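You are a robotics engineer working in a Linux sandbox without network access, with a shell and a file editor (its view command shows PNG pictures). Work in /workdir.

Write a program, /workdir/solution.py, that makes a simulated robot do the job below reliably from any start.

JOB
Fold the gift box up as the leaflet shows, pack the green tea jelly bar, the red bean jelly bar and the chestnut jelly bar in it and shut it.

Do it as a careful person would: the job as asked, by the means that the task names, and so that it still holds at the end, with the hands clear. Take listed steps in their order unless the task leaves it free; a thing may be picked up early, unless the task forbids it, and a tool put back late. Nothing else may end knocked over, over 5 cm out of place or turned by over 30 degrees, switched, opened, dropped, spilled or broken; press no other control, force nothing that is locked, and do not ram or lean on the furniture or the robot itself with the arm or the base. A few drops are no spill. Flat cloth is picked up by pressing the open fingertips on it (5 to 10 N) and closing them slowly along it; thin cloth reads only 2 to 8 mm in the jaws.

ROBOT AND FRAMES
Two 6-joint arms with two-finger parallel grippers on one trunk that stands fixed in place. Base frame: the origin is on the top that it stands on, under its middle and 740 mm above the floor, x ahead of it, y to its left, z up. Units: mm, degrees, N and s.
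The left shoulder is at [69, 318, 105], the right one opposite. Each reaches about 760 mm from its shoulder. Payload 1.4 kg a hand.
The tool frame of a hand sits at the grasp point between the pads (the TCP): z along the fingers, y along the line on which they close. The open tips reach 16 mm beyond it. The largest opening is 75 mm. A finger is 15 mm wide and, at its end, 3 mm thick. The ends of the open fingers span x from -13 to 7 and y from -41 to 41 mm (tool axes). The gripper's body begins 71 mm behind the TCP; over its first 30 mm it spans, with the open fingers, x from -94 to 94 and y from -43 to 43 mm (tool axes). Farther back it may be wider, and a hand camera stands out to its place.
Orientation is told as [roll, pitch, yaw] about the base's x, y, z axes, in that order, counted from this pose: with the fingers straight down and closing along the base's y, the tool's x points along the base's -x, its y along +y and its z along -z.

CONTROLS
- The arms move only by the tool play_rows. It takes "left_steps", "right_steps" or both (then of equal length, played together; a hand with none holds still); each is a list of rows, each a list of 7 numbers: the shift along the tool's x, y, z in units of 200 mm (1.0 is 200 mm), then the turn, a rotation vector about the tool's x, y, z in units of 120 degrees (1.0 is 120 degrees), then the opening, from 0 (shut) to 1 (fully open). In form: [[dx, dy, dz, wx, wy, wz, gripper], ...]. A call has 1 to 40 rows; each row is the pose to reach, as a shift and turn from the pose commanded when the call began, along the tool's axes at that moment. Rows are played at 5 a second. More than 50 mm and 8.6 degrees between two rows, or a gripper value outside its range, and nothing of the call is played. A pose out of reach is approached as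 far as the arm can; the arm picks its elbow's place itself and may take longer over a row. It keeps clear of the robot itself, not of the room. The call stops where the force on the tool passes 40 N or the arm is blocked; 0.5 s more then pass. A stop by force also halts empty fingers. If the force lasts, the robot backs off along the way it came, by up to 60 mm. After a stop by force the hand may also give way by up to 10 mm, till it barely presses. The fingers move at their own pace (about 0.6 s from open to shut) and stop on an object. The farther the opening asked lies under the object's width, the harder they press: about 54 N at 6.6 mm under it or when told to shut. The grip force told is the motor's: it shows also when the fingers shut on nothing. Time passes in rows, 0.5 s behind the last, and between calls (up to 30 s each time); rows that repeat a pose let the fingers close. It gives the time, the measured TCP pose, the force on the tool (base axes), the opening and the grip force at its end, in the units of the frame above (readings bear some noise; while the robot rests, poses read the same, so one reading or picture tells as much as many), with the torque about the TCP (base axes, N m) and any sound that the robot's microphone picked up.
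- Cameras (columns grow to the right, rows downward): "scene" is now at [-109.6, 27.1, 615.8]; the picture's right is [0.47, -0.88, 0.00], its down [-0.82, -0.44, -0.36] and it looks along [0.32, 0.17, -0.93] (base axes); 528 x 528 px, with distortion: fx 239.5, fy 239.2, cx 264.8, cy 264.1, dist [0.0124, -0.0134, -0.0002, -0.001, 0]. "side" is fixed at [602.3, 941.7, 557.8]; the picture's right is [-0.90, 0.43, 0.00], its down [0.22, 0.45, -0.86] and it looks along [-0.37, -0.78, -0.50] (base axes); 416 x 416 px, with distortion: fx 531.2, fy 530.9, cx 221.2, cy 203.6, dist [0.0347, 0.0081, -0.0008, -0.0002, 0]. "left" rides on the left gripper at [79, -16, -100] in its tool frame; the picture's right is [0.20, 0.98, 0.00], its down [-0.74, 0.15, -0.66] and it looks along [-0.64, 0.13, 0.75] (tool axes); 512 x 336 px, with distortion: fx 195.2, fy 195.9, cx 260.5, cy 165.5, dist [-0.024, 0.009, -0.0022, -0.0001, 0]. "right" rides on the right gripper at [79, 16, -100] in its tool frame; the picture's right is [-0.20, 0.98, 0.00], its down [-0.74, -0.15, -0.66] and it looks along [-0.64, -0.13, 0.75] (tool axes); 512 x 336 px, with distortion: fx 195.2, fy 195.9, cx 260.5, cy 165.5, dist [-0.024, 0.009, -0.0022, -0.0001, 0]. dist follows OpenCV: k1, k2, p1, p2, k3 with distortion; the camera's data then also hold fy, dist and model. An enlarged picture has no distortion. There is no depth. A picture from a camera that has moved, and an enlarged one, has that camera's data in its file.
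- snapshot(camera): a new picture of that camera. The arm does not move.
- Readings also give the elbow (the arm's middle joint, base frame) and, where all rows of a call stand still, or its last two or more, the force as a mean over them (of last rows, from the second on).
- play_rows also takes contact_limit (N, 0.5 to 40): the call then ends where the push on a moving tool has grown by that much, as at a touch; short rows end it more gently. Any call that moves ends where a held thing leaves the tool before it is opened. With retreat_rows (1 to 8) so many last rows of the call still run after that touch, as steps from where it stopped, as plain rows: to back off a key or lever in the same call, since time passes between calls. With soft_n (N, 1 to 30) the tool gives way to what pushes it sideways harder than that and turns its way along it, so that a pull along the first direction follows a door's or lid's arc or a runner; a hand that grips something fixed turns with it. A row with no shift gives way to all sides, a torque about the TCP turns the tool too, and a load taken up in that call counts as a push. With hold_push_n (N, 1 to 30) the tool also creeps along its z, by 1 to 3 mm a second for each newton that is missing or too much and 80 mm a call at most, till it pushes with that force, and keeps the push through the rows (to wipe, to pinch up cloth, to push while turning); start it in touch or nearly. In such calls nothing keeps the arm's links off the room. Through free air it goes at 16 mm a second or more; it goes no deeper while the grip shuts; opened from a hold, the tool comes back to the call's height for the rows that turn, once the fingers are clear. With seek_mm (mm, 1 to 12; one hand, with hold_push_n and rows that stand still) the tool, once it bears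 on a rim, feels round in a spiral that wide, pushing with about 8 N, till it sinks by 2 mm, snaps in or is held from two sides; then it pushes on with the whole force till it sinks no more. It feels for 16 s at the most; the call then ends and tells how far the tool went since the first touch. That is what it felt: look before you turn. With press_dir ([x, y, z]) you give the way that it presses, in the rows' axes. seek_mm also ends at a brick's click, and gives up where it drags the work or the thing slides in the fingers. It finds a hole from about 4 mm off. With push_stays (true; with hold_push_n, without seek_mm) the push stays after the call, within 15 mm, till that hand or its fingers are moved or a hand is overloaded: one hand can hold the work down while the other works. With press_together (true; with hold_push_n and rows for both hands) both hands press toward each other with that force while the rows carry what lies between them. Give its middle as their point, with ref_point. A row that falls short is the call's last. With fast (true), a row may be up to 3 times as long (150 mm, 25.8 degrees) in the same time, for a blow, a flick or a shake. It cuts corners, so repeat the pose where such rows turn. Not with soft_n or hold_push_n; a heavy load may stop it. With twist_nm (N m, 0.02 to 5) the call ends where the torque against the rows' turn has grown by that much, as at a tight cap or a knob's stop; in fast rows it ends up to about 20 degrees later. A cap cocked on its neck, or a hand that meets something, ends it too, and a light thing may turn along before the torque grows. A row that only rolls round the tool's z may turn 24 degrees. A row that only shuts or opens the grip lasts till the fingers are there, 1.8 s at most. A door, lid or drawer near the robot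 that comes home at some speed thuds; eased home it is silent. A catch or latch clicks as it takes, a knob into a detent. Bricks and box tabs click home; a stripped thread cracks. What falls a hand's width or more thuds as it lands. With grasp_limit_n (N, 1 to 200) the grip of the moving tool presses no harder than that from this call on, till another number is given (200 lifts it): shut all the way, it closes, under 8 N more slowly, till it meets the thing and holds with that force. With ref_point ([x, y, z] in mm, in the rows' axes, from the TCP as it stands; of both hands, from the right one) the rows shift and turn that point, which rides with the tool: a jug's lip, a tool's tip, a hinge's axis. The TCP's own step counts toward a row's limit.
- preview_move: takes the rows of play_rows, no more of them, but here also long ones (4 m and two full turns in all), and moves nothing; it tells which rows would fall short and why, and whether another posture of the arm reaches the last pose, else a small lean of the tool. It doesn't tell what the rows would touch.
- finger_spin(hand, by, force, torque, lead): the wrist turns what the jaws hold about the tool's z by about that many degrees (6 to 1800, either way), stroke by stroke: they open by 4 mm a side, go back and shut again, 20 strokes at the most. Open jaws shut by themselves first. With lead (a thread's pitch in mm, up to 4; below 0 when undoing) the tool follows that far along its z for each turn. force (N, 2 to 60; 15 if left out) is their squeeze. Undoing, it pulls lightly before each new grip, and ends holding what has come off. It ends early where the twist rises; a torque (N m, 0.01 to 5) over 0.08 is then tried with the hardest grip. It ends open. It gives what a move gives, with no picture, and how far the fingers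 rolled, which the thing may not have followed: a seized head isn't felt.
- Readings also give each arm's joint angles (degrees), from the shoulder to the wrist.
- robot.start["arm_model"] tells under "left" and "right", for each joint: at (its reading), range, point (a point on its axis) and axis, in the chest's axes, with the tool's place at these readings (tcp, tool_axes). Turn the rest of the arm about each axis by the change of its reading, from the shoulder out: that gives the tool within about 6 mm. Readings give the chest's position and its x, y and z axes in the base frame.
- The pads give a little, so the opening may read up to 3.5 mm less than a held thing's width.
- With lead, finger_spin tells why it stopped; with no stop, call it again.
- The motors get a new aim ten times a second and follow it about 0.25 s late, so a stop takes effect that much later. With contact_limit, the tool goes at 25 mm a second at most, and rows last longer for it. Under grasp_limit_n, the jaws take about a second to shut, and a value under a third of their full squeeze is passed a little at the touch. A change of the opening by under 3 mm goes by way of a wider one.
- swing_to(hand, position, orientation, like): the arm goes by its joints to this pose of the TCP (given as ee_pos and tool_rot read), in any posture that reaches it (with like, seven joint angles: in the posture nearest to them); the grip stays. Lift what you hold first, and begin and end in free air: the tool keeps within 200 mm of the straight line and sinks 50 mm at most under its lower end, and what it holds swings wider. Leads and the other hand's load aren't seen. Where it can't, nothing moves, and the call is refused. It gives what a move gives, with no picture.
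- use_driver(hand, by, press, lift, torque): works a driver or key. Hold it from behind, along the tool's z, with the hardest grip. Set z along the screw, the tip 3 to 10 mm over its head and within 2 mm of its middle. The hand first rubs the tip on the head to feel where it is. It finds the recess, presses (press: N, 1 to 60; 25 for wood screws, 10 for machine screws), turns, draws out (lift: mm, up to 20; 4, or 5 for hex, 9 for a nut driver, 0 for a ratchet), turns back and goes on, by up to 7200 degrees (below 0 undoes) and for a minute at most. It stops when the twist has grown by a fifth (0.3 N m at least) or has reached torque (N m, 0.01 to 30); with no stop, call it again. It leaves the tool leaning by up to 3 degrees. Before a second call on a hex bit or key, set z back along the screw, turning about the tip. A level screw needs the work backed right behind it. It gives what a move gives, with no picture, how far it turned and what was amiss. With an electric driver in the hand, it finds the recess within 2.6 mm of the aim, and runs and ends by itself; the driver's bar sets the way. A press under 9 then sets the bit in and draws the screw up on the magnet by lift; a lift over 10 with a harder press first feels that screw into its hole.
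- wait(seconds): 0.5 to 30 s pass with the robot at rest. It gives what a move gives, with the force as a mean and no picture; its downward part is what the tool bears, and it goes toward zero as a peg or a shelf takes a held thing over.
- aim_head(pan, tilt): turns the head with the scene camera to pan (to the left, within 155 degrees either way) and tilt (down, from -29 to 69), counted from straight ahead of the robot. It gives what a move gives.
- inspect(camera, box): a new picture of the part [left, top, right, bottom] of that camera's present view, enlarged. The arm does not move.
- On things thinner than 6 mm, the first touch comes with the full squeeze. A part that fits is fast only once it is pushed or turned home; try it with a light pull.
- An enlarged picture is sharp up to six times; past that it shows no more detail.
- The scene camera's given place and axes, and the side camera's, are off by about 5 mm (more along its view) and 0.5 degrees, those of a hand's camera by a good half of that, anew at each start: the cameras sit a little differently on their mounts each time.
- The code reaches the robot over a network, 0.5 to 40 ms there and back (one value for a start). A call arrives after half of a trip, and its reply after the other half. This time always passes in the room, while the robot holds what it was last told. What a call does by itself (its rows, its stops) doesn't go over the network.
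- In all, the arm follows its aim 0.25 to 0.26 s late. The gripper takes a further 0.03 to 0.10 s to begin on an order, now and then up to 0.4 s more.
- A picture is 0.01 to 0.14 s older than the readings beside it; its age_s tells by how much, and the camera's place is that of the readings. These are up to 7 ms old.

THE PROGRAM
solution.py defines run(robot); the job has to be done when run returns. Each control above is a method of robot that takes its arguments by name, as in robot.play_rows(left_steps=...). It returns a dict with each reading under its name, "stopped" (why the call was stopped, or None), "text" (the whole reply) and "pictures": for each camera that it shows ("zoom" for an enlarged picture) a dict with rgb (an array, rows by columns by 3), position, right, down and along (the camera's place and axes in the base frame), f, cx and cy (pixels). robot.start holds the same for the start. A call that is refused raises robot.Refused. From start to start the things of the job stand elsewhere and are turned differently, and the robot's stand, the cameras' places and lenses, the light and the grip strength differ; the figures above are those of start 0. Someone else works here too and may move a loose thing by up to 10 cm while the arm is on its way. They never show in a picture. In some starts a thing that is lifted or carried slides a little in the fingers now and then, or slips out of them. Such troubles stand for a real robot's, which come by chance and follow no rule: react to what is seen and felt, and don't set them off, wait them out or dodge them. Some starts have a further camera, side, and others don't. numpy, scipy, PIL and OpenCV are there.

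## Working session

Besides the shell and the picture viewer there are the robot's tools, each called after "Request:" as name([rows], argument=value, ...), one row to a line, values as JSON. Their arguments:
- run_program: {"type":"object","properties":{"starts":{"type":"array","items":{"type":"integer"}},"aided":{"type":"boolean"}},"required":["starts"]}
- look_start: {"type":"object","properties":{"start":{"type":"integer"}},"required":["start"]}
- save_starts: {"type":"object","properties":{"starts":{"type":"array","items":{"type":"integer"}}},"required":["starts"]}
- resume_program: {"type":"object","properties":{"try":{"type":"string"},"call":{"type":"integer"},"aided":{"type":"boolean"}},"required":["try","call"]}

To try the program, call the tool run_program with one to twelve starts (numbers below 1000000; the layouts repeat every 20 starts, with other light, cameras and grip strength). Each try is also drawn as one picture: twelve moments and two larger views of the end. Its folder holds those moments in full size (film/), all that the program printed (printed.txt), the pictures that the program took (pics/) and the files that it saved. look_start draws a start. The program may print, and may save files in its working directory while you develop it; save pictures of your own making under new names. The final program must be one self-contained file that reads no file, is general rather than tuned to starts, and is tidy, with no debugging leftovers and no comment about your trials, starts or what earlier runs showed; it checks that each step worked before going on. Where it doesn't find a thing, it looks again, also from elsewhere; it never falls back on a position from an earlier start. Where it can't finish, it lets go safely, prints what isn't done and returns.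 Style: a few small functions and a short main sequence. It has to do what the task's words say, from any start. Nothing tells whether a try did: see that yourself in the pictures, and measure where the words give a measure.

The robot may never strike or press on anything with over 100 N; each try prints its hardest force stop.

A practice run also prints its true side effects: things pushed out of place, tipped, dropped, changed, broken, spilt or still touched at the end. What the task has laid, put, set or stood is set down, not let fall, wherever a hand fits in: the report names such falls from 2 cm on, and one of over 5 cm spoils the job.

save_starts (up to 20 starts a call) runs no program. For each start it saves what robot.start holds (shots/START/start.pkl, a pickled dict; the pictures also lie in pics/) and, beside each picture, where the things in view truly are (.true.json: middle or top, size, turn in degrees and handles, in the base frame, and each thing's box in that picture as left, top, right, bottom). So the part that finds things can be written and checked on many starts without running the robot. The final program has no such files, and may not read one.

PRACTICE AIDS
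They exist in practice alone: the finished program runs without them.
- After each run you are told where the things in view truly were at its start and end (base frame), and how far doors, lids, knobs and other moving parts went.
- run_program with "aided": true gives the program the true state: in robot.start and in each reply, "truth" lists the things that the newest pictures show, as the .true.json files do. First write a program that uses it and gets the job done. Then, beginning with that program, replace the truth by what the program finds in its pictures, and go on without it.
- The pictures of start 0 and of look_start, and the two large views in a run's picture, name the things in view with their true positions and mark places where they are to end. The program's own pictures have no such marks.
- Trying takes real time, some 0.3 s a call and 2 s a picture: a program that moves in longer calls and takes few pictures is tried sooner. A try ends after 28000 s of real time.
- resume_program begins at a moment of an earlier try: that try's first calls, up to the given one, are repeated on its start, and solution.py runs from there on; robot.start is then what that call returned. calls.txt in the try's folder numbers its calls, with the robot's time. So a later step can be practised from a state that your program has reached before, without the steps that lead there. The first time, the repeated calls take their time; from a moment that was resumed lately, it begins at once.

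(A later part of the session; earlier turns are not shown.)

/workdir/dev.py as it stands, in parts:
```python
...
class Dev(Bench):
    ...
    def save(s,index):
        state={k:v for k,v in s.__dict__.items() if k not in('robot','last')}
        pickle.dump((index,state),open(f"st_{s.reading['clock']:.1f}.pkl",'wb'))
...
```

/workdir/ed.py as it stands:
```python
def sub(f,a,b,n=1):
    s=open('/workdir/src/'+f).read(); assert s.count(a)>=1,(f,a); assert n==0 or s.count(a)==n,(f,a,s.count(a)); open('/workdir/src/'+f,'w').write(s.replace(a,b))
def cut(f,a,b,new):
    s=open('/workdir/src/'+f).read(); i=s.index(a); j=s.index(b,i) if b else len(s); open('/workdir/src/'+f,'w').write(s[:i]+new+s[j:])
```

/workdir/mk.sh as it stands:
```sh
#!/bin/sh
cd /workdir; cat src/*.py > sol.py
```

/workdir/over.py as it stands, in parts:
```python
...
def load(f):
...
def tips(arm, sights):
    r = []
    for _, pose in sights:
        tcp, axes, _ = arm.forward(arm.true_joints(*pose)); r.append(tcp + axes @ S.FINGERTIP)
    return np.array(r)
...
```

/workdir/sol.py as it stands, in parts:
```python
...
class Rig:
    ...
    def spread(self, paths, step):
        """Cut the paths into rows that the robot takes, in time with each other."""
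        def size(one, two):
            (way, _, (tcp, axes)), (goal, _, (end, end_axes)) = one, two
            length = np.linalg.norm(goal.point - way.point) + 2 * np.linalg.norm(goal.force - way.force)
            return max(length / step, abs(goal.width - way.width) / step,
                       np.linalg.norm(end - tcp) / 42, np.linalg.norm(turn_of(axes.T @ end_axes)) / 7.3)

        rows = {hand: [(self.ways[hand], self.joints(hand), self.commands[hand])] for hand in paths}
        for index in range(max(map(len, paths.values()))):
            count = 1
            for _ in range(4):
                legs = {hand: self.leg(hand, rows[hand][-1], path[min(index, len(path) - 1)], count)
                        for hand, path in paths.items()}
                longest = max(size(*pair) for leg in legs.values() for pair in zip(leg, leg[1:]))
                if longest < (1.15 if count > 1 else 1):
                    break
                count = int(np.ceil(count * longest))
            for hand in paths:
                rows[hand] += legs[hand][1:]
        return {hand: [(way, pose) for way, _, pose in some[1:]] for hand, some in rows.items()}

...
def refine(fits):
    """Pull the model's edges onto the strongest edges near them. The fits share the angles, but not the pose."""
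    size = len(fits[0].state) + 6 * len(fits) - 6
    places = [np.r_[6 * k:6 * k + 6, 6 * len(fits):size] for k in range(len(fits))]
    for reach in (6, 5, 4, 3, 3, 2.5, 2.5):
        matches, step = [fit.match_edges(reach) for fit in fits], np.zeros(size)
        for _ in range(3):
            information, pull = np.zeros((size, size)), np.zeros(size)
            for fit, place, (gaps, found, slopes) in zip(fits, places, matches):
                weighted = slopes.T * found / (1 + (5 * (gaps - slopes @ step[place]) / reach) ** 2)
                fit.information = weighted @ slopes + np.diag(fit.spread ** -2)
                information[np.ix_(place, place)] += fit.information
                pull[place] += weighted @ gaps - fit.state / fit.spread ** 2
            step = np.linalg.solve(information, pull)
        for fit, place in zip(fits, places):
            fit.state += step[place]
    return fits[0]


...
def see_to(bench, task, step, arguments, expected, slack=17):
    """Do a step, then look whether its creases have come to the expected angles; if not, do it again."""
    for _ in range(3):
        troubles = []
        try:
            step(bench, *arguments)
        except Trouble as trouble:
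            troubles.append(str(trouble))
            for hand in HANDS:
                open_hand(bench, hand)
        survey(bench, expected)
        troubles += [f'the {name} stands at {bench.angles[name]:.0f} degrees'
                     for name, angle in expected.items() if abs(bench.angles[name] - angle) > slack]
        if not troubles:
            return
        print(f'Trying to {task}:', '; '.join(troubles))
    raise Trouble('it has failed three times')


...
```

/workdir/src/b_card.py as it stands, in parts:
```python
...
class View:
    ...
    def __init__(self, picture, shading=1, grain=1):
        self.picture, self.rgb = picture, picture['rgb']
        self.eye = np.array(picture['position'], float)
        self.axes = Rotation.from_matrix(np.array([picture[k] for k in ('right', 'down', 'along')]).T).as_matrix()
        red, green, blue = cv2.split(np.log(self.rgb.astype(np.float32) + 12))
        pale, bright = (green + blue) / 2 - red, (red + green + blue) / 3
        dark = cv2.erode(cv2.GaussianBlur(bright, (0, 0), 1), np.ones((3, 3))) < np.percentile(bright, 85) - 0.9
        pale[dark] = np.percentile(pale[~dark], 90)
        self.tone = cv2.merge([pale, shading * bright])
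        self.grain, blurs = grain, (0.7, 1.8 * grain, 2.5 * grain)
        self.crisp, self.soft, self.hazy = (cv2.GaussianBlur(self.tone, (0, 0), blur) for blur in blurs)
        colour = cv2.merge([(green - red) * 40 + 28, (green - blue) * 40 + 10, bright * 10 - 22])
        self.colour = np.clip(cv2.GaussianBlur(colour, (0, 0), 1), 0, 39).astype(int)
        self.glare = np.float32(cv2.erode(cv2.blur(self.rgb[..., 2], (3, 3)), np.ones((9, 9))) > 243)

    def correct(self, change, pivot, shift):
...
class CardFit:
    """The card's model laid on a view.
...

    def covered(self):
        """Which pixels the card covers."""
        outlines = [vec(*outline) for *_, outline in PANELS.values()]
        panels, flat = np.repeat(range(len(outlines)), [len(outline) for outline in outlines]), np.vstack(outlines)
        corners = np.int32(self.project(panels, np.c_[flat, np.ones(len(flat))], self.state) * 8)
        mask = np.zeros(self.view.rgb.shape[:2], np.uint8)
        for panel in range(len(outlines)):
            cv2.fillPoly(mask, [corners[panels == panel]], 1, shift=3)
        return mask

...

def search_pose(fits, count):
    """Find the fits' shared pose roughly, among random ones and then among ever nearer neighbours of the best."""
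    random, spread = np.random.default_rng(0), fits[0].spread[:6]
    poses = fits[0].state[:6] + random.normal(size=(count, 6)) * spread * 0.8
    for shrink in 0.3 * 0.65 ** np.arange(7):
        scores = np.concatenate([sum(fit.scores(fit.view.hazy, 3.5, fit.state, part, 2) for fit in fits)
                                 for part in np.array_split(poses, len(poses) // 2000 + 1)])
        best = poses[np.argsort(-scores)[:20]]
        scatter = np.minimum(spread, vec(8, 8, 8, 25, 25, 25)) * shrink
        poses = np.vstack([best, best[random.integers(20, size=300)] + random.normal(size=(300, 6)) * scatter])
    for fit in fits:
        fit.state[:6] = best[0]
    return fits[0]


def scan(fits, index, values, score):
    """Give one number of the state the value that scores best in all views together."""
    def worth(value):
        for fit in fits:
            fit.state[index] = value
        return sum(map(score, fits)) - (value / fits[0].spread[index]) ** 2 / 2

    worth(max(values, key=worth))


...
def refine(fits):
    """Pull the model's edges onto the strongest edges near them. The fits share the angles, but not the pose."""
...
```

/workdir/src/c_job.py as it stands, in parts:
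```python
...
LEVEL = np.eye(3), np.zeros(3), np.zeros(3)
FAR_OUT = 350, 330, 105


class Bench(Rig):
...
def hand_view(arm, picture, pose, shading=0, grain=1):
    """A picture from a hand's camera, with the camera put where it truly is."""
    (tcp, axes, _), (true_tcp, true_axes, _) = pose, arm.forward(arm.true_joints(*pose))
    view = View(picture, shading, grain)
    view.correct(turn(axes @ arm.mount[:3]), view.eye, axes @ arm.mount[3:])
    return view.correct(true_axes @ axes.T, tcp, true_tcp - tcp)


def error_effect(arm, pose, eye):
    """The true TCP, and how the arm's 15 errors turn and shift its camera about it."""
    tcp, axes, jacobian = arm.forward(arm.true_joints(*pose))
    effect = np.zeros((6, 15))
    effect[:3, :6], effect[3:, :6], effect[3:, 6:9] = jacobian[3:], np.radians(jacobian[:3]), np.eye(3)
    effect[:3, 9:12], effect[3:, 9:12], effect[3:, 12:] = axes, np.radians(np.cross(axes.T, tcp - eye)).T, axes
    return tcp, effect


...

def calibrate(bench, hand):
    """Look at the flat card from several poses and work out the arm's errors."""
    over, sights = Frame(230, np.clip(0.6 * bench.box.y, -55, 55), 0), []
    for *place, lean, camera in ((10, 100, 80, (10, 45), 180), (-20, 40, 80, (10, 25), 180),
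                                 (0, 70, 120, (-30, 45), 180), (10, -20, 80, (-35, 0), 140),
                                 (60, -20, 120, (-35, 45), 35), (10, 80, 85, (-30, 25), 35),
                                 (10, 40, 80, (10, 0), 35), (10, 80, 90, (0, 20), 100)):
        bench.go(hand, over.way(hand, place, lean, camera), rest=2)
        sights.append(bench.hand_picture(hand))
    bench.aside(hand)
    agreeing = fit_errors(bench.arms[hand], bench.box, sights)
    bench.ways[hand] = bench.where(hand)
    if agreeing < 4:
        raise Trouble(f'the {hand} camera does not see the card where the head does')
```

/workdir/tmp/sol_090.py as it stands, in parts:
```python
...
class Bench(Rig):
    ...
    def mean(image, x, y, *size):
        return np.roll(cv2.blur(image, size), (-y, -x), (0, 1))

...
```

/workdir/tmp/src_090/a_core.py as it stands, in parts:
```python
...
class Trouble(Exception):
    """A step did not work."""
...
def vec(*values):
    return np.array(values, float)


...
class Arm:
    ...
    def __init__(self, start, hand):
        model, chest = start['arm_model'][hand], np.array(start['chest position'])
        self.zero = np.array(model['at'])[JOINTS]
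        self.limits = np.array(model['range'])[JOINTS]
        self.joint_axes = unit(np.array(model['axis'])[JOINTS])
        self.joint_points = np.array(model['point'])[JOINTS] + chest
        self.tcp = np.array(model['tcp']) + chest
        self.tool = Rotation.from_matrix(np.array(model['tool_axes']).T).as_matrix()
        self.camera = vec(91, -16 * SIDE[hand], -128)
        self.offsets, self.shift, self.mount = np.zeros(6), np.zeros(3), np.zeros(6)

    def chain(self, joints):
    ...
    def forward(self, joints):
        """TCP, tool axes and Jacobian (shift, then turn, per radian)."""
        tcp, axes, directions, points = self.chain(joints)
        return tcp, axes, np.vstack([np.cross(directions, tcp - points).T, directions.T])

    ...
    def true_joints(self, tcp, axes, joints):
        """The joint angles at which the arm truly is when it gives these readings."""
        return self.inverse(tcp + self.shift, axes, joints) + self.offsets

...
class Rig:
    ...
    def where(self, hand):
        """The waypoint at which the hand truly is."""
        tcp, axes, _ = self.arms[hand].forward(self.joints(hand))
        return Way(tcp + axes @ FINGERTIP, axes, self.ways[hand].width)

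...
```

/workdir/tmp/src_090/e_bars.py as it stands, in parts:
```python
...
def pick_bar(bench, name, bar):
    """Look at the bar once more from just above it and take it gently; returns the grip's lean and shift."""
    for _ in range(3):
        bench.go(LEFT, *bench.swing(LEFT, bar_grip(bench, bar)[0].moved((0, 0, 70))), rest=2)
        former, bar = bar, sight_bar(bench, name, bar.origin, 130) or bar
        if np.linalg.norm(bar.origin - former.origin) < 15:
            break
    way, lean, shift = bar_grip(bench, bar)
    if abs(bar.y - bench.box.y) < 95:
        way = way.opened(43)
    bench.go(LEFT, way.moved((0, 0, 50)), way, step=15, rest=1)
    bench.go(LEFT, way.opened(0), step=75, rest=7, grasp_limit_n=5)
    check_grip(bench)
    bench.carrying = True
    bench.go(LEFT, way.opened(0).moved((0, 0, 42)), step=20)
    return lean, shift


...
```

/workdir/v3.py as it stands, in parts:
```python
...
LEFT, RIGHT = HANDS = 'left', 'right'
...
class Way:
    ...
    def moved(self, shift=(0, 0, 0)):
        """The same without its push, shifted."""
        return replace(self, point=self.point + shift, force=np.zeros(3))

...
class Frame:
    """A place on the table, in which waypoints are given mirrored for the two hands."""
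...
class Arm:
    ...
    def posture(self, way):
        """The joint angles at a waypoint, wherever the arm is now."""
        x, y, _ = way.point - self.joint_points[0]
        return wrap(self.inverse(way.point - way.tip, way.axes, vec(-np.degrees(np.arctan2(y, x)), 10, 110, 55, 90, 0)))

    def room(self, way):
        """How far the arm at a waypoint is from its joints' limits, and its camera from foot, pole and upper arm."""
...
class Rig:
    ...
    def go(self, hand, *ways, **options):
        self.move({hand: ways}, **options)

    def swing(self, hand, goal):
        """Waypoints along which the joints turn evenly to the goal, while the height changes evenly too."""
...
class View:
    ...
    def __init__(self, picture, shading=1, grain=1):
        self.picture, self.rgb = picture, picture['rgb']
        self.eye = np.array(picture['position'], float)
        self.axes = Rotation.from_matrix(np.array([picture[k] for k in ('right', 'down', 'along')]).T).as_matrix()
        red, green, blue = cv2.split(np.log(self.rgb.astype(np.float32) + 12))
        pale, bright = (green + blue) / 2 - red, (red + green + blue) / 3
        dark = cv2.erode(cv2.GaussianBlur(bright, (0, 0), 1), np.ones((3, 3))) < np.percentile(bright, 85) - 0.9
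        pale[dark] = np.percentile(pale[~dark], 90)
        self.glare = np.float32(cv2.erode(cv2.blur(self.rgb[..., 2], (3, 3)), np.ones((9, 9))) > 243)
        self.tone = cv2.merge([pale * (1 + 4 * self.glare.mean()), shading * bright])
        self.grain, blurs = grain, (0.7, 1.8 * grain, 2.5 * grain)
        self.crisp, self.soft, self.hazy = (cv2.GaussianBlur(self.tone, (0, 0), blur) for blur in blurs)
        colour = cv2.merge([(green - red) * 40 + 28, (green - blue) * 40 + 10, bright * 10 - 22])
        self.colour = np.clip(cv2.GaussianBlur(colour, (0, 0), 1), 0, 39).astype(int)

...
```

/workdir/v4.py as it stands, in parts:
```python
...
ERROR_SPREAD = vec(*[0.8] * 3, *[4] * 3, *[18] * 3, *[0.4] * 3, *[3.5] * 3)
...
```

```bash
cd /workdir; python3 - <<'E'
from ed import sub, cut
g="        self.glare = np.float32(cv2.erode(cv2.blur(self.rgb[..., 2], (3, 3)), np.ones((9, 9))) > 243)\n"
sub('b_card.py', g, '')
sub('b_card.py', "        self.tone = cv2.merge([pale, shading * bright])\n", g+"        self.tone = cv2.merge([pale * (1 + 4 * self.glare.mean()), shading * bright])\n")
cut('b_card.py', 'def search_pose', 'def scan', '''def evolve(score, start, spread, scatter, count, rounds, brood):
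    """The state that scores best, among so many random ones and then among ever nearer neighbours of the best."""
    random = np.random.default_rng(0)
    states = start + random.normal(size=(count, len(start))) * spread * 0.8
    for shrink in np.geomspace(1, 0.075, rounds):
        scores = np.concatenate([score(part) for part in np.array_split(states, len(states) // 2000 + 1)])
        best = states[np.argsort(-scores)[:20]]
        parents = best[random.integers(20, size=brood)]
        states = np.vstack([best, parents + random.normal(size=parents.shape) * scatter * shrink])
    return best[0]


def search_pose(fits, count):
    """Find the fits' shared pose roughly."""
    spread = fits[0].spread[:6]
    pose = evolve(lambda poses: sum(fit.rough_scores(poses) for fit in fits), fits[0].state[:6],
                  spread, 0.3 * np.minimum(spread, vec(8, 8, 8, 25, 25, 25)), count, rounds=7, brood=300)
    for fit in fits:
        fit.state[:6] = pose
    return fits[0]


''')
sub('b_card.py', '''    def covered(self):''', '''    def rough_scores(self, poses):
        return self.scores(self.view.hazy, 3.5, self.state, poses, every=2)

    def covered(self):''')
cut('c_job.py', 'def error_effect', 'def calibrate', '''def card_sight(arm, card, sight, doubt):
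    """The flat card laid on a hand's picture, and how the arm's 15 errors turn and shift the camera about the TCP."""
    view, (tcp, axes, jacobian) = hand_view(arm, *sight), arm.forward(arm.true_joints(*sight[1]))
    effect = np.zeros((6, 15))
    effect[:3, :6], effect[3:, :6], effect[3:, 6:9] = jacobian[3:], np.radians(jacobian[:3]), np.eye(3)
    effect[:3, 9:12], effect[3:, 9:12], effect[3:, 12:] = axes, np.radians(np.cross(axes.T, tcp - view.eye)).T, axes
    return CardFit(view, card, {}, tcp, np.repeat(doubt, 3)), effect


def search_errors(arm, card, sights):
    """Find the arm's errors roughly, from all pictures together."""
    def score(tries):
        return (sum(fit.rough_scores(-tries @ effect.T) for fit, effect in fits)
                - ((tries / ERROR_SPREAD) ** 2).sum(axis=1) / 4)

    arm.take_errors(np.zeros(15))
    fits = [card_sight(arm, card, sight, (1, 1)) for sight in sights]
    return evolve(score, np.zeros(15), ERROR_SPREAD, ERROR_SPREAD / 2, 15000, rounds=12, brood=800)


def fit_errors(arm, card, sights):
    """Give the arm the errors that best explain where the card shows; returns how many pictures agree."""
    errors, prior = search_errors(arm, card, sights), np.diag(ERROR_SPREAD ** -2)
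    for *doubt, count in ((1.5, 4, 600), (1, 3, 500), (0.5, 1.5, 200)):
        arm.take_errors(errors)
        terms = []
        for fit, effect in (card_sight(arm, card, sight, doubt) for sight in sights):
            if refine([search_pose([fit], count)]).quality > 0.45:
                seen = np.linalg.inv(fit.information - np.diag(0.99 / fit.spread ** 2))
                weight = np.linalg.inv(seen + np.diag(vec(0.2, 0.2, 0.2, 0.7, 0.7, 0.7) ** 2))
                terms.append((effect, effect @ errors - seen @ fit.information @ fit.state, weight))
        trust = np.ones(len(terms))
        for _ in range(8 if terms else 0):
            errors = np.linalg.solve(prior + sum(t * e.T @ w @ e for t, (e, _, w) in zip(trust, terms)),
                                     sum(t * e.T @ w @ x for t, (e, x, w) in zip(trust, terms)))
            trust = 1 / (1 + vec(*[(x - e @ errors) @ w @ (x - e @ errors) for e, x, w in terms]) / 15)
    arm.take_errors(errors)
    return (trust > 0.35).sum()


''')
sub('c_job.py', '''    agreeing = fit_errors(bench.arms[hand], bench.box, sights)
    bench.ways[hand] = bench.where(hand)
    if agreeing < 4:
        raise Trouble(f'the {hand} camera does not see the card where the head does')
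''', '''    if fit_errors(bench.arms[hand], bench.box, sights) < 5:
        bench.arms[hand].take_errors(np.zeros(15))
        raise Trouble(f'the {hand} camera does not see the card where the head does')
    bench.ways[hand] = bench.where(hand)
''')
sub('a_core.py', '''        self.offsets, self.shift, self.mount = np.zeros(6), np.zeros(3), np.zeros(6)
''', '''        self.take_errors(np.zeros(15))

    def take_errors(self, errors):
        self.offsets, self.shift, self.mount = np.split(errors, [6, 9])
''')
sub('c_job.py', "FAR_OUT = 350, 330, 105\n", "FAR_OUT = 350, 330, 105\nERROR_SPREAD = np.repeat([0.8, 4, 18, 0.4, 3.5], 3)\n")
E
./mk.sh
cat > stress.py <<'E'
import sys, numpy as np, time
mod, runs = sys.argv[1], sys.argv[2:]
sys.argv = ['x', mod, '0']
import over
S = over.S
for k, run in enumerate(runs):
  for h in (0, 1):
    arm, card, sights = over.load(f'runs/{run}/cal{h}.pkl')
    if run == '093_start90' and h == 0: continue
    ref = over.tips(arm, sights)
    rng = np.random.default_rng(2 * k + h)
    off = np.r_[rng.normal(size=3) * 0.8, rng.choice([-1, 1], 3) * rng.uniform(3, 9, 3)]
    shift = rng.normal(size=3) * 7 + [4.3 * off[3], 0, 0]
    new = []
    for p, pose in sights:
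        q = arm.true_joints(*pose) - off
        tcp, axes, _ = arm.forward(q); tcp = tcp - shift
        R = axes @ pose[1].T
        p = {**p, 'position': tcp + R @ (np.array(p['position']) - pose[0]), **{n: R @ np.array(p[n]) for n in ('right', 'down', 'along')}}
        new.append((p, (tcp, axes, q)))
    t = time.time(); n = S.fit_errors(arm, card, new)
    d = np.linalg.norm(over.tips(arm, new) - ref, axis=1)
    print(run, h, off[3:].round(), shift.round(), f'n {n} err {d.mean():.1f} {d.max():.1f} {time.time()-t:.0f}s', flush=True)
E
cp tmp/sol_090.py old090.py; export OMP_NUM_THREADS=1 OPENBLAS_NUM_THREADS=1
R=$(ls -d runs/*/cal0.pkl | cut -d/ -f2 | grep -v -E "073_start4[24]|074_start(48|50)")
(python3 stress.py sol $R > tmp/o1.txt &  python3 stress.py old090 $R > tmp/o2.txt; wait); paste tmp/o1.txt <(sed 's/.*\] n/n/' tmp/o2.txt)
```

```text
062_start10 0 [-8. -7. -7.] [-41.  -9.  -4.] n 8 err 0.3 0.4 10s	n 7 err 0.3 0.4 5s
062_start10 1 [ 6.  8. -5.] [26.  2.  0.] n 8 err 0.3 0.4 10s	n 7 err 0.1 0.2 5s
062_start16 0 [-7. -4. -3.] [-30.  -4.   7.] n 8 err 0.1 0.2 8s	n 8 err 0.0 0.1 5s
062_start16 1 [ 6.  6. -4.] [18. 23.  2.] n 7 err 0.5 0.8 9s	n 7 err 0.5 0.8 5s
062_start3 0 [ 5. -8. -4.] [11.  2.  2.] n 8 err 0.5 0.6 9s	n 7 err 0.5 0.9 5s
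062_start3 1 [ 5. -5.  3.] [28. 11.  2.] n 8 err 0.5 0.9 10s	n 7 err 0.2 0.3 5s
062_start7 0 [ 7. -7. -5.] [34. 10.  2.] n 8 err 0.6 1.1 10s	n 7 err 0.9 1.6 5s
062_start7 1 [ 8. -3. -8.] [32. -4.  3.] n 8 err 0.3 0.5 11s	n 8 err 0.3 0.5 5s
066_start20 0 [5. 6. 5.] [30. 10.  5.] n 8 err 0.7 1.2 9s	n 7 err 0.3 0.6 4s
066_start20 1 [8. 8. 9.] [ 34.  -6. -14.] n 8 err 0.5 0.7 10s	n 7 err 0.6 0.7 5s
066_start22 0 [ 4. -7.  8.] [20. -3. -5.] n 8 err 0.2 0.3 12s	n 8 err 0.2 0.2 5s
066_start22 1 [ 9. -3. -4.] [ 42. -13.  11.] n 8 err 0.2 0.3 12s	n 8 err 0.2 0.3 5s
066_start25 0 [-4. -7.  4.] [-20.   7.  -0.] n 8 err 0.4 0.5 13s	n 7 err 0.3 0.6 5s
066_start25 1 [ 9. -7. -3.] [34.  4.  3.] n 8 err 1.2 2.1 11s	n 7 err 0.7 1.3 5s
066_start27 0 [-6.  8. -7.] [-20.  -6.  19.] n 8 err 0.5 0.7 9s	n 7 err 0.2 0.4 5s
066_start27 1 [ 5. -6.  9.] [18. 15.  5.] n 8 err 0.2 0.3 11s	n 8 err 0.2 0.4 5s
072_start42 0 [ 3. -8. -8.] [ 17.  -3. -10.] n 8 err 0.2 0.3 10s	n 8 err 0.2 0.3 5s
072_start42 1 [ 5. -6. -7.] [17. -2. -0.] n 8 err 0.3 0.5 9s	n 8 err 0.4 0.7 6s
072_start44 0 [-6. -7.  6.] [-16.  20.  -6.] n 8 err 0.2 0.2 10s	n 8 err 0.2 0.3 5s
072_start44 1 [ 7. -8. -6.] [36.  3. -5.] n 8 err 0.3 0.5 10s	n 7 err 0.2 0.3 6s
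072_start49 0 [-3.  4. -9.] [-22.   7.  -0.] n 8 err 0.3 0.4 11s	n 8 err 0.4 0.6 6s
072_start49 1 [-9. -6. -4.] [-40.   6.   4.] n 7 err 0.8 1.1 10s	n 7 err 0.7 1.0 6s
072_start51 0 [-9.  8. -8.] [-41.  -5.   3.] n 8 err 0.2 0.3 9s	n 7 err 0.6 0.9 5s
072_start51 1 [ 8. -4. -4.] [41.  6.  2.] n 8 err 0.3 0.4 10s	n 8 err 0.2 0.4 6s
072_start53 0 [-6.  8. -4.] [-37.   7.  -8.] n 8 err 0.5 0.7 9s	n 7 err 0.3 0.4 6s
072_start53 1 [ 4. -9. -8.] [33. 14. -2.] n 8 err 0.4 0.8 10s	n 7 err 0.2 0.3 6s
072_start56 0 [-6.  7.  4.] [-17.   6.   0.] n 8 err 0.7 1.2 9s	n 7 err 0.7 1.1 5s
072_start56 1 [ 8. -3. -4.] [30. -9. -3.] n 7 err 0.2 0.3 10s	n 7 err 0.2 0.3 5s
073_start41 0 [ 5. -8. -9.] [24. -3.  7.] n 8 err 0.6 1.1 9s	n 7 err 0.3 0.4 5s
073_start41 1 [ 3. -5.  5.] [17. -5. -3.] n 8 err 0.5 0.6 10s	n 8 err 0.2 0.2 6s
073_start46 0 [ 8.  5. -4.] [36.  7. -0.] n 8 err 0.4 0.7 9s	n 8 err 0.2 0.5 5s
073_start46 1 [-3. -3. -4.] [-6. -7. 12.] n 8 err 0.2 0.3 9s	n 7 err 0.2 0.2 5s
073_start48 0 [-9. -9.  7.] [-52.  -7.  -4.] n 0 err 177.5 190.3 8s	n 0 err 73.0 87.6 5s
073_start48 1 [-5. -8.  6.] [-9.  2. -8.] n 8 err 0.2 0.3 9s	n 7 err 0.4 0.6 5s
073_start50 0 [-8.  8. -8.] [-32.  -4.   4.] n 8 err 0.7 1.1 8s	n 8 err 0.7 1.1 4s
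073_start50 1 [-3.  6. -8.] [-17.   3.   3.] n 8 err 0.3 0.6 10s	n 7 err 0.2 0.4 5s
073_start54 0 [ 6. -6.  8.] [20.  1.  5.] n 8 err 0.1 0.2 8s	n 8 err 0.1 0.2 5s
073_start54 1 [ 6.  9. -3.] [ 29.  10. -10.] n 8 err 0.7 1.4 9s	n 7 err 0.5 0.9 5s
074_start43 0 [-6. -6.  6.] [-25.   9.   9.] n 8 err 0.5 0.6 8s	n 7 err 0.3 0.6 5s
074_start43 1 [-8. -4.  4.] [-38.   3.   1.] n 8 err 0.4 0.5 10s	n 7 err 0.2 0.2 6s
074_start45 0 [-9. -6. -5.] [-43.  -5.   1.] n 8 err 0.5 0.9 9s	n 7 err 0.2 0.3 5s
074_start45 1 [-5.  6. -7.] [-31.  -9.  -5.] n 8 err 1.0 1.1 10s	n 6 err 0.2 0.3 5s
074_start47 0 [-9.  8. -8.] [-38.  -6.   6.] n 8 err 0.2 0.4 9s	n 8 err 0.2 0.4 5s
074_start47 1 [-4.  8. -5.] [-24.   9.   7.] n 8 err 0.4 0.6 9s	n 8 err 0.3 0.5 5s
074_start59 0 [-8.  4.  5.] [-32.  -4.   6.] n 7 err 0.7 0.9 9s	n 7 err 0.5 0.7 5s
074_start59 1 [8. 8. 7.] [27.  3. -0.] n 8 err 0.3 0.6 8s	n 8 err 0.3 0.4 5s
093_start90 1 [-5. -4. -8.] [-23.  -6.   0.] n 8 err 0.7 1.1 10s	n 7 err 0.6 0.9 5s
093_start91 0 [-8.  7.  6.] [-32.   8.   5.] n 7 err 0.3 0.5 8s	n 7 err 0.3 0.5 5s
093_start91 1 [3. 8. 9.] [ 13. -13.  -1.] n 8 err 0.4 0.7 10s	n 8 err 0.4 0.6 5s
093_start92 0 [-7.  3.  6.] [-28.   1.  -9.] n 8 err 0.8 1.1 9s	n 7 err 0.5 1.0 5s
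093_start92 1 [-4. -8.  7.] [-21.  -8.  -2.] n 8 err 0.4 0.7 9s	n 7 err 0.2 0.2 5s
```

```bash
cd /workdir; head -3 runs/093_start92/printed.txt; export OMP_NUM_THREADS=1 OPENBLAS_NUM_THREADS=1
R=$(ls -d runs/*/cal0.pkl | cut -d/ -f2 | grep -v -E "073_start4[24]|074_start(48|50)")
python3 over.py sol 0.39 $R > tmp/o1.txt &
python3 - <<'E'
import sys; sys.argv=['x','sol','0']
import over, tl, numpy as np
S=over.S
np.set_printoptions(precision=1,suppress=True,linewidth=200)
arm,card,_=over.load('runs/093_start92/cal1.pkl'); arm.camera=S.vec(91,-16,-128)
print(arm.limits.T, arm.offsets)
for n,c,names,T,r,W in tl.load('093_start92'):
    if 208<=n<=229 and c=='play_rows':
        t=[t for t in T if t['name'].startswith('green')]
        print(n,names,W['left'][0],r['left_joint angles'],[(x['centre'],x['yaw']) for x in t])
        if t: bar=t[0]
        if n==217: b=bar
class B: pass
bench=B(); bench.arms={'left':arm}; bench.box=S.Frame(272,0,0)
bar=S.Frame(*b['centre'][:2],b['yaw'])
for dy in (0,90):
  for flip in (0,180):
    for lean in (27,18,9,0,-9):
        way=S.Frame(bar.x,bar.y,bar.yaw+flip+dy).way('left',(0,0,9),(-lean,0),180,56)
        print(dy,flip,lean,[round(arm.room(w),1) for w in (way,way.moved((0,0,70)))],arm.posture(way),arm.posture(way.moved((0,0,70))))
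E
wait; cat tmp/o1.txt
```

```text
0@2 cal [-0.2 -0.2  0.6  1.2  2.3 -3.4] [ 4. -7. -3.] 7
 cal [-0.8  0.7 -0.3 -2.1 -1.1 -6.4] [-12.   2.  -4.] 7
[[-148.  -88.    2.  -88.    2. -118.]
 [ 173.  118.  175.   88.  178.  118.]] [-0.2 -0.2  0.6  1.2  2.3 -3.4]
209 ['search_bar:1156', 'pack:1247'] [181.4 478.8 112.4] [-49.6, -5.5, 0.0, 107.9, 76.4, 87.5, -46.0] [([173.0, 409.0, 13.0], -5.0)]
211 ['search_bar:1156', 'pack:1247'] [243.7 478.2 112.6] [-40.2, 4.2, 0.0, 98.4, 76.4, 87.3, -36.7] [([173.0, 409.0, 13.0], -5.0)]
213 ['search_bar:1156', 'pack:1247'] [116.4 479.9 113.9] [-63.5, -13.4, 0.0, 114.1, 77.9, 87.6, -59.8] [([173.0, 409.0, 13.0], -5.0)]
215 ['search_bar:1156', 'pack:1247'] [177.5 476.9 114. ] [-63.1, -3.6, 0.0, 105.9, 76.7, 87.7, 30.5] [([173.0, 409.0, 13.0], -5.0)]
217 ['pick_bar:1182', 'lay_bar:1212'] [163.8 408.4  78.6] [-65.3, -34.2, 0.0, 134.5, 69.6, 62.5, -65.5] [([173.0, 409.0, 13.0], -5.0)]
219 ['pick_bar:1189', 'lay_bar:1212'] [167.1 410.4  73.9] [-64.5, -34.3, 0.0, 135.7, 75.6, 63.3, -117.6] [([173.0, 409.0, 13.0], -5.0)]
220 ['open_hand:779', 'pack:1261'] [167.  410.7  74.2] [-64.5, -34.4, 0.0, 135.7, 75.6, 63.3, -117.7] [([173.0, 409.0, 13.0], -5.0)]
221 ['open_hand:780', 'pack:1261'] [165.3 409.   77.6] [-64.7, -34.4, 0.0, 134.9, 76.9, 63.5, -117.7] [([173.0, 409.0, 13.0], -5.0)]
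222 ['search_bar:1156', 'pack:1247'] [230.2 408.1 115.2] [-28.9, -7.5, 0.0, 109.0, 76.9, 87.7, -25.8] [([173.0, 409.0, 13.0], -5.0)]
224 ['search_bar:1156', 'pack:1247'] [102.  408.9 121.1] [-55.3, -37.8, 0.0, 125.6, 81.9, 87.8, -52.1] [([173.0, 409.0, 13.0], -5.0)]
226 ['pick_bar:1182', 'lay_bar:1212'] [163.8 407.2  84.3] [-65.0, -34.9, 0.0, 133.5, 70.7, 62.6, -65.6] [([173.0, 409.0, 13.0], -5.0)]
228 ['pick_bar:1189', 'lay_bar:1212'] [164.9 408.8  11.6] [-64.9, -33.2, 0.0, 149.4, 53.0, 62.5, -65.5] [([173.0, 409.0, 13.0], -5.0)]
229 ['pick_bar:1190', 'lay_bar:1212'] [165.  408.1  10.2] [-64.6, -33.0, 0.0, 149.7, 52.5, 62.6, -65.2] [([173.0, 409.0, 13.0], -5.0)]
0 0 27 [np.float64(8.6), np.float64(8.6)] [-59.4 -34.5 152.1  50.   65.8 -61.7] [-59.4 -36.3 136.8  67.1  65.8 -61.7]
0 0 18 [np.float64(5.0), np.float64(5.0)] [-49.1 -29.7 148.8  50.2  75.5 -52.8] [-49.1 -32.  133.7  67.4  75.5 -52.8]
0 0 9 [np.float64(2.7), np.float64(2.7)] [-40.9 -22.8 144.9  51.6  83.6 -45.5] [-40.9 -25.9 130.4  69.1  83.6 -45.5]
0 0 0 [np.float64(3.1), np.float64(3.1)] [-34.4 -14.8 140.6  54.1  90.  -39.4] [-34.4 -18.8 127.   71.8  90.  -39.4]
0 0 -9 [np.float64(7.7), np.float64(7.7)] [-29.5  -6.1 136.   57.4  95.1 -34.2] [-29.5 -11.1 123.5  75.   95.1 -34.2]
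0 180 27 [np.float64(-53.6), np.float64(-53.6)] [-33.4  -6.5 135.7  72.5 106.4 144.8] [-33.4 -11.3 123.1  90.  106.4 144.8]
0 180 18 [np.float64(-37.9), np.float64(-37.9)] [-39.5 -15.2 140.5  67.7 102.5 136.9] [-39.5 -19.  126.8  85.3 102.5 136.9]
0 180 9 [np.float64(-19.9), np.float64(-19.9)] [-47.4 -23.  145.   63.5  97.1 127.9] [-47.4 -26.  130.5  81.   97.1 127.9]
0 180 0 [np.float64(0.6), np.float64(0.6)] [-57.3 -29.2 149.1  60.1  90.  117.7] [-57.3 -31.7 134.1  77.5  90.  117.7]
0 180 -9 [np.float64(20.7), np.float64(23.5)] [-68.9 -32.6 152.7  57.4  81.3 106.3] [-68.9 -35.2 137.6  75.1  81.3 106.3]
90 0 27 [np.float64(18.8), np.float64(20.9)] [-30.  -37.8 153.6  47.9 111.8  51.8] [-30.  -39.1 138.   64.7 111.8  51.8]
90 0 18 [np.float64(19.3), np.float64(19.3)] [-39.4 -31.1 149.5  48.7 102.7  44.1] [-39.4 -33.1 134.4  65.9 102.7  44.1]
90 0 9 [np.float64(19.4), np.float64(19.4)] [-46.7 -22.8 144.9  50.8  95.6  38. ] [-46.7 -25.9 130.5  68.3  95.6  38. ]
90 0 0 [np.float64(22.2), np.float64(22.2)] [-52.1 -13.9 140.   53.9  90.   32.9] [-52.1 -18.  126.5  71.5  90.   32.9]
90 0 -9 [np.float64(28.6), np.float64(25.6)] [-56.2  -4.8 134.9  57.8  85.7  28.5] [-56.2  -9.9 122.5  75.2  85.7  28.5]
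90 180 27 [np.float64(-65.7), np.float64(-65.7)] [ -52.9   -5.1  134.7   73.7   76.1 -150.8] [ -52.9  -10.   122.2   91.2   76.1 -150.8]
90 180 18 [np.float64(-52.3), np.float64(-52.3)] [ -47.8  -14.2  139.9   68.8   79.2 -144.2] [ -47.8  -18.2  126.3   86.4   79.2 -144.2]
90 180 9 [np.float64(-36.5), np.float64(-36.5)] [ -40.9  -22.9  145.    64.5   83.7 -136.3] [ -40.9  -26.   130.5   82.    83.7 -136.3]
90 180 0 [np.float64(-17.8), np.float64(-17.8)] [ -31.9  -30.6  149.7   60.8   90.  -126.9] [ -31.9  -32.8  134.7   78.2   90.  -126.9]
90 180 -9 [np.float64(4.2), np.float64(4.2)] [ -20.6  -36.   154.    58.1   98.1 -115.9] [ -20.6  -38.   138.7   75.4   98.1 -115.9]
062_start10 gain 2.3 n 8 err mean 0.9 max 1.9 [ 0.3 -0.2 -0.7] 11s
062_start16 gain 2.6 n 7 err mean 1.8 max 2.4 [ 0.1  0.1 -1.8] 10s
062_start3 gain 2.7 n 6 err mean 2.8 max 3.5 [ 0.2  1.1 -2.5] 12s
062_start7 gain 3.1 n 7 err mean 4.2 max 6.7 [ 0.3  1.4 -3.8] 12s
066_start20 gain 2.6 n 5 err mean 5.9 max 8.8 [-0.4  3.5 -4.1] 10s
066_start22 gain 2.4 n 7 err mean 2.3 max 2.8 [-0.   0.6 -2.1] 10s
066_start25 gain 2.3 n 5 err mean 3.9 max 5.4 [ 0.6  1.7 -3.4] 9s
066_start27 gain 2.4 n 6 err mean 4.0 max 5.9 [ 0.7  1.2 -3.6] 9s
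072_start42 gain 2.1 n 5 err mean 1.9 max 2.7 [-0.2  0.1 -1.6] 9s
072_start44 gain 2.4 n 7 err mean 4.0 max 6.6 [ 0.7  1.8 -3.2] 9s
072_start49 gain 2.1 n 5 err mean 3.6 max 4.9 [ 0.   1.2 -3.3] 8s
072_start51 gain 2.4 n 6 err mean 2.6 max 3.8 [ 0.4  0.5 -2.3] 9s
072_start53 gain 2.3 n 3 err mean 21.2 max 23.3 [-17.6  -7.3  -9. ] 9s
072_start56 gain 2.2 n 3 err mean 8.0 max 9.6 [-2.   1.9 -7.3] 9s
073_start41 gain 2.6 n 3 err mean 56.1 max 57.2 [-48.8  11.7  25. ] 9s
073_start46 gain 2.2 n 6 err mean 3.4 max 4.2 [ 0.3  2.  -2.6] 9s
073_start48 gain 2.3 n 5 err mean 6.6 max 9.9 [ 0.9  2.4 -5.8] 9s
073_start50 gain 2.5 n 6 err mean 1.7 max 2.1 [ 0.3  0.6 -1.5] 9s
073_start54 gain 2.1 n 7 err mean 3.1 max 4.2 [ 0.4  0.3 -3. ] 9s
074_start43 gain 2.2 n 7 err mean 1.5 max 2.4 [ 0.4 -0.2 -1.4] 9s
074_start45 gain 2.2 n 5 err mean 3.2 max 4.4 [ 0.6  1.  -2.9] 9s
074_start47 gain 3.1 n 7 err mean 4.5 max 6.8 [ 0.3  2.8 -3.2] 9s
074_start59 gain 2.6 n 6 err mean 4.0 max 5.6 [ 0.1  0.8 -3.9] 9s
093_start90 8 [0.6 0.3 0.7 2.7 0.5 3.4] [ 8.  3. -6.] [ 0.4 -0.1 -0.  -2.7  1.4  0.2]
093_start91 gain 2.7 n 7 err mean 2.5 max 3.9 [-0.4 -0.4 -2.3] 9s
093_start92 gain 2.5 n 7 err mean 1.9 max 3.1 [ 1.1 -0.4 -1.1] 9s
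```

```bash
cd /workdir; python3 - <<'E'
from ed import sub
sub('e_bars.py', "    bench.go(LEFT, way.moved((0, 0, 50)), way, step=15, rest=1)\n", "    bench.go(LEFT, *bench.swing(LEFT, way.moved((0, 0, 50))), way, step=15, rest=1)\n")
from PIL import Image
import glob
fs=[f for f in sorted(glob.glob('runs/093_start92/pics/*_left.png')) if int(f.split('/')[-1][:3])>=208][:9]
print(fs)
W=Image.new('RGB',(512*3,336*3))
for i,f in enumerate(fs): W.paste(Image.open(f).convert('RGB'),(512*(i%3),336*(i//3)))
W.save('tmp/s92.png')
E
./mk.sh
```

```text
['runs/093_start92/pics/211_left.png', 'runs/093_start92/pics/238_left.png', 'runs/093_start92/pics/243_left.png', 'runs/093_start92/pics/247_left.png', 'runs/093_start92/pics/249_left.png', 'runs/093_start92/pics/251_left.png', 'runs/093_start92/pics/253_left.png', 'runs/093_start92/pics/256_left.png', 'runs/093_start92/pics/261_left.png']
```

View /workdir/tmp/s92.png

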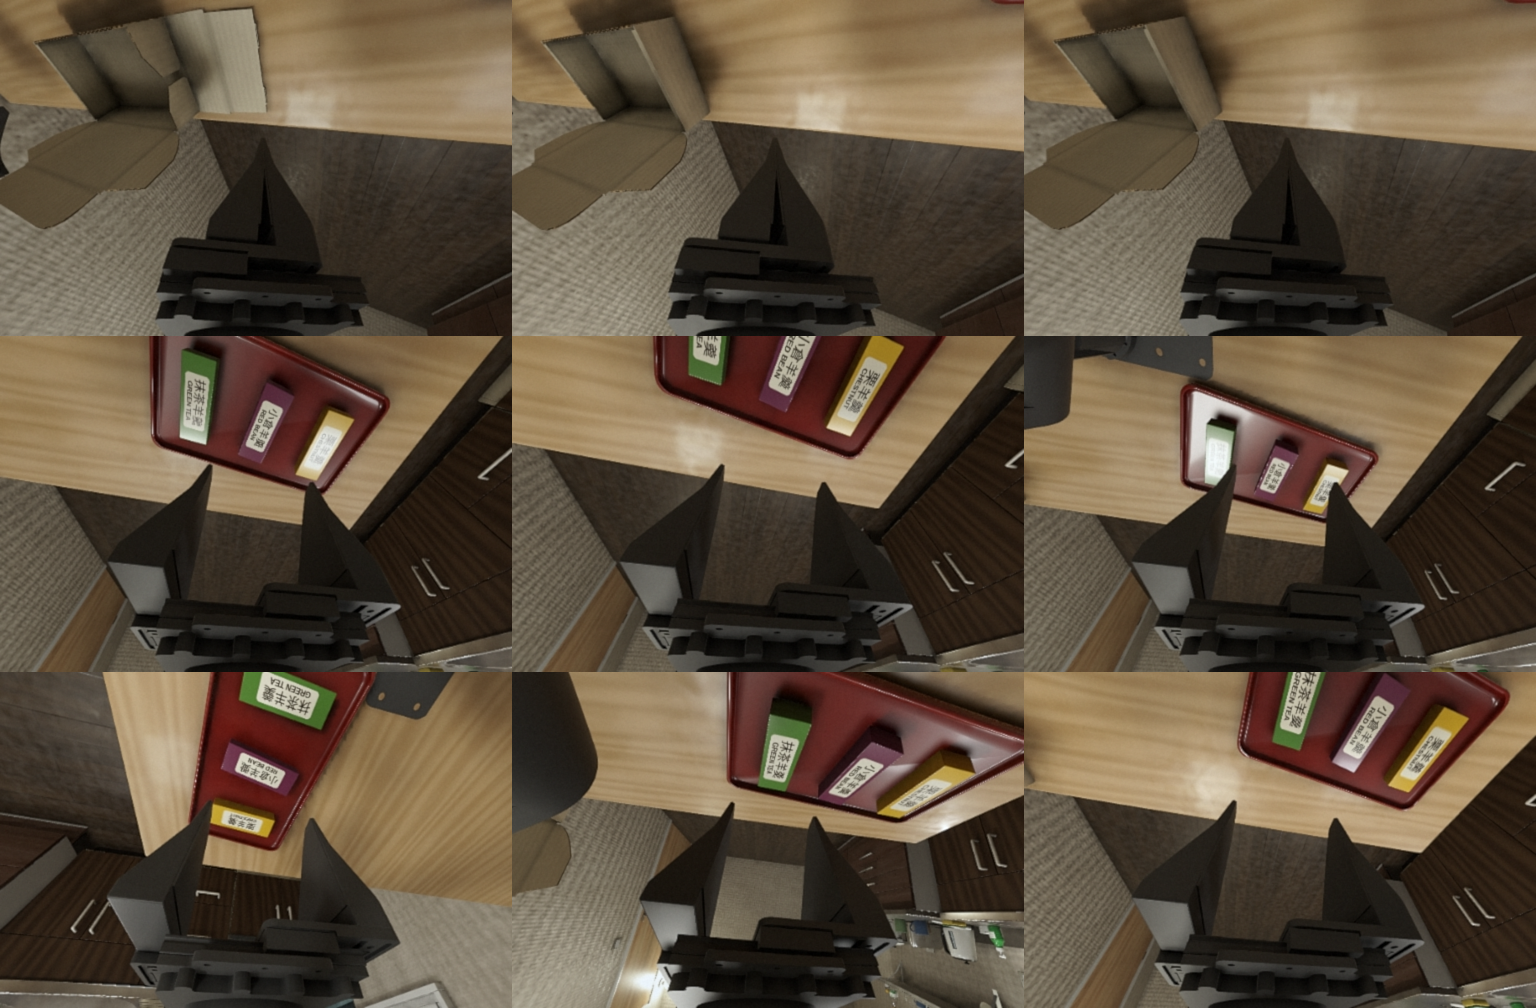

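```bash
cd /workdir; python3 - <<'E'
from ed import sub
sub('g_run.py', """    for _ in range(3):
        troubles = []""", """    for _ in range(4):
        troubles = []""")
sub('g_run.py', "it has failed three times", "it has failed four times")
E
./mk.sh; cp sol.py solution.py; python3 -m pyflakes sol.py 2>/dev/null; awk 'length>120' sol.py; diff tmp/sol_090.py sol.py | grep -c '^[<>]'; wc -l sol.py
```

```text
105
1516 sol.py
```

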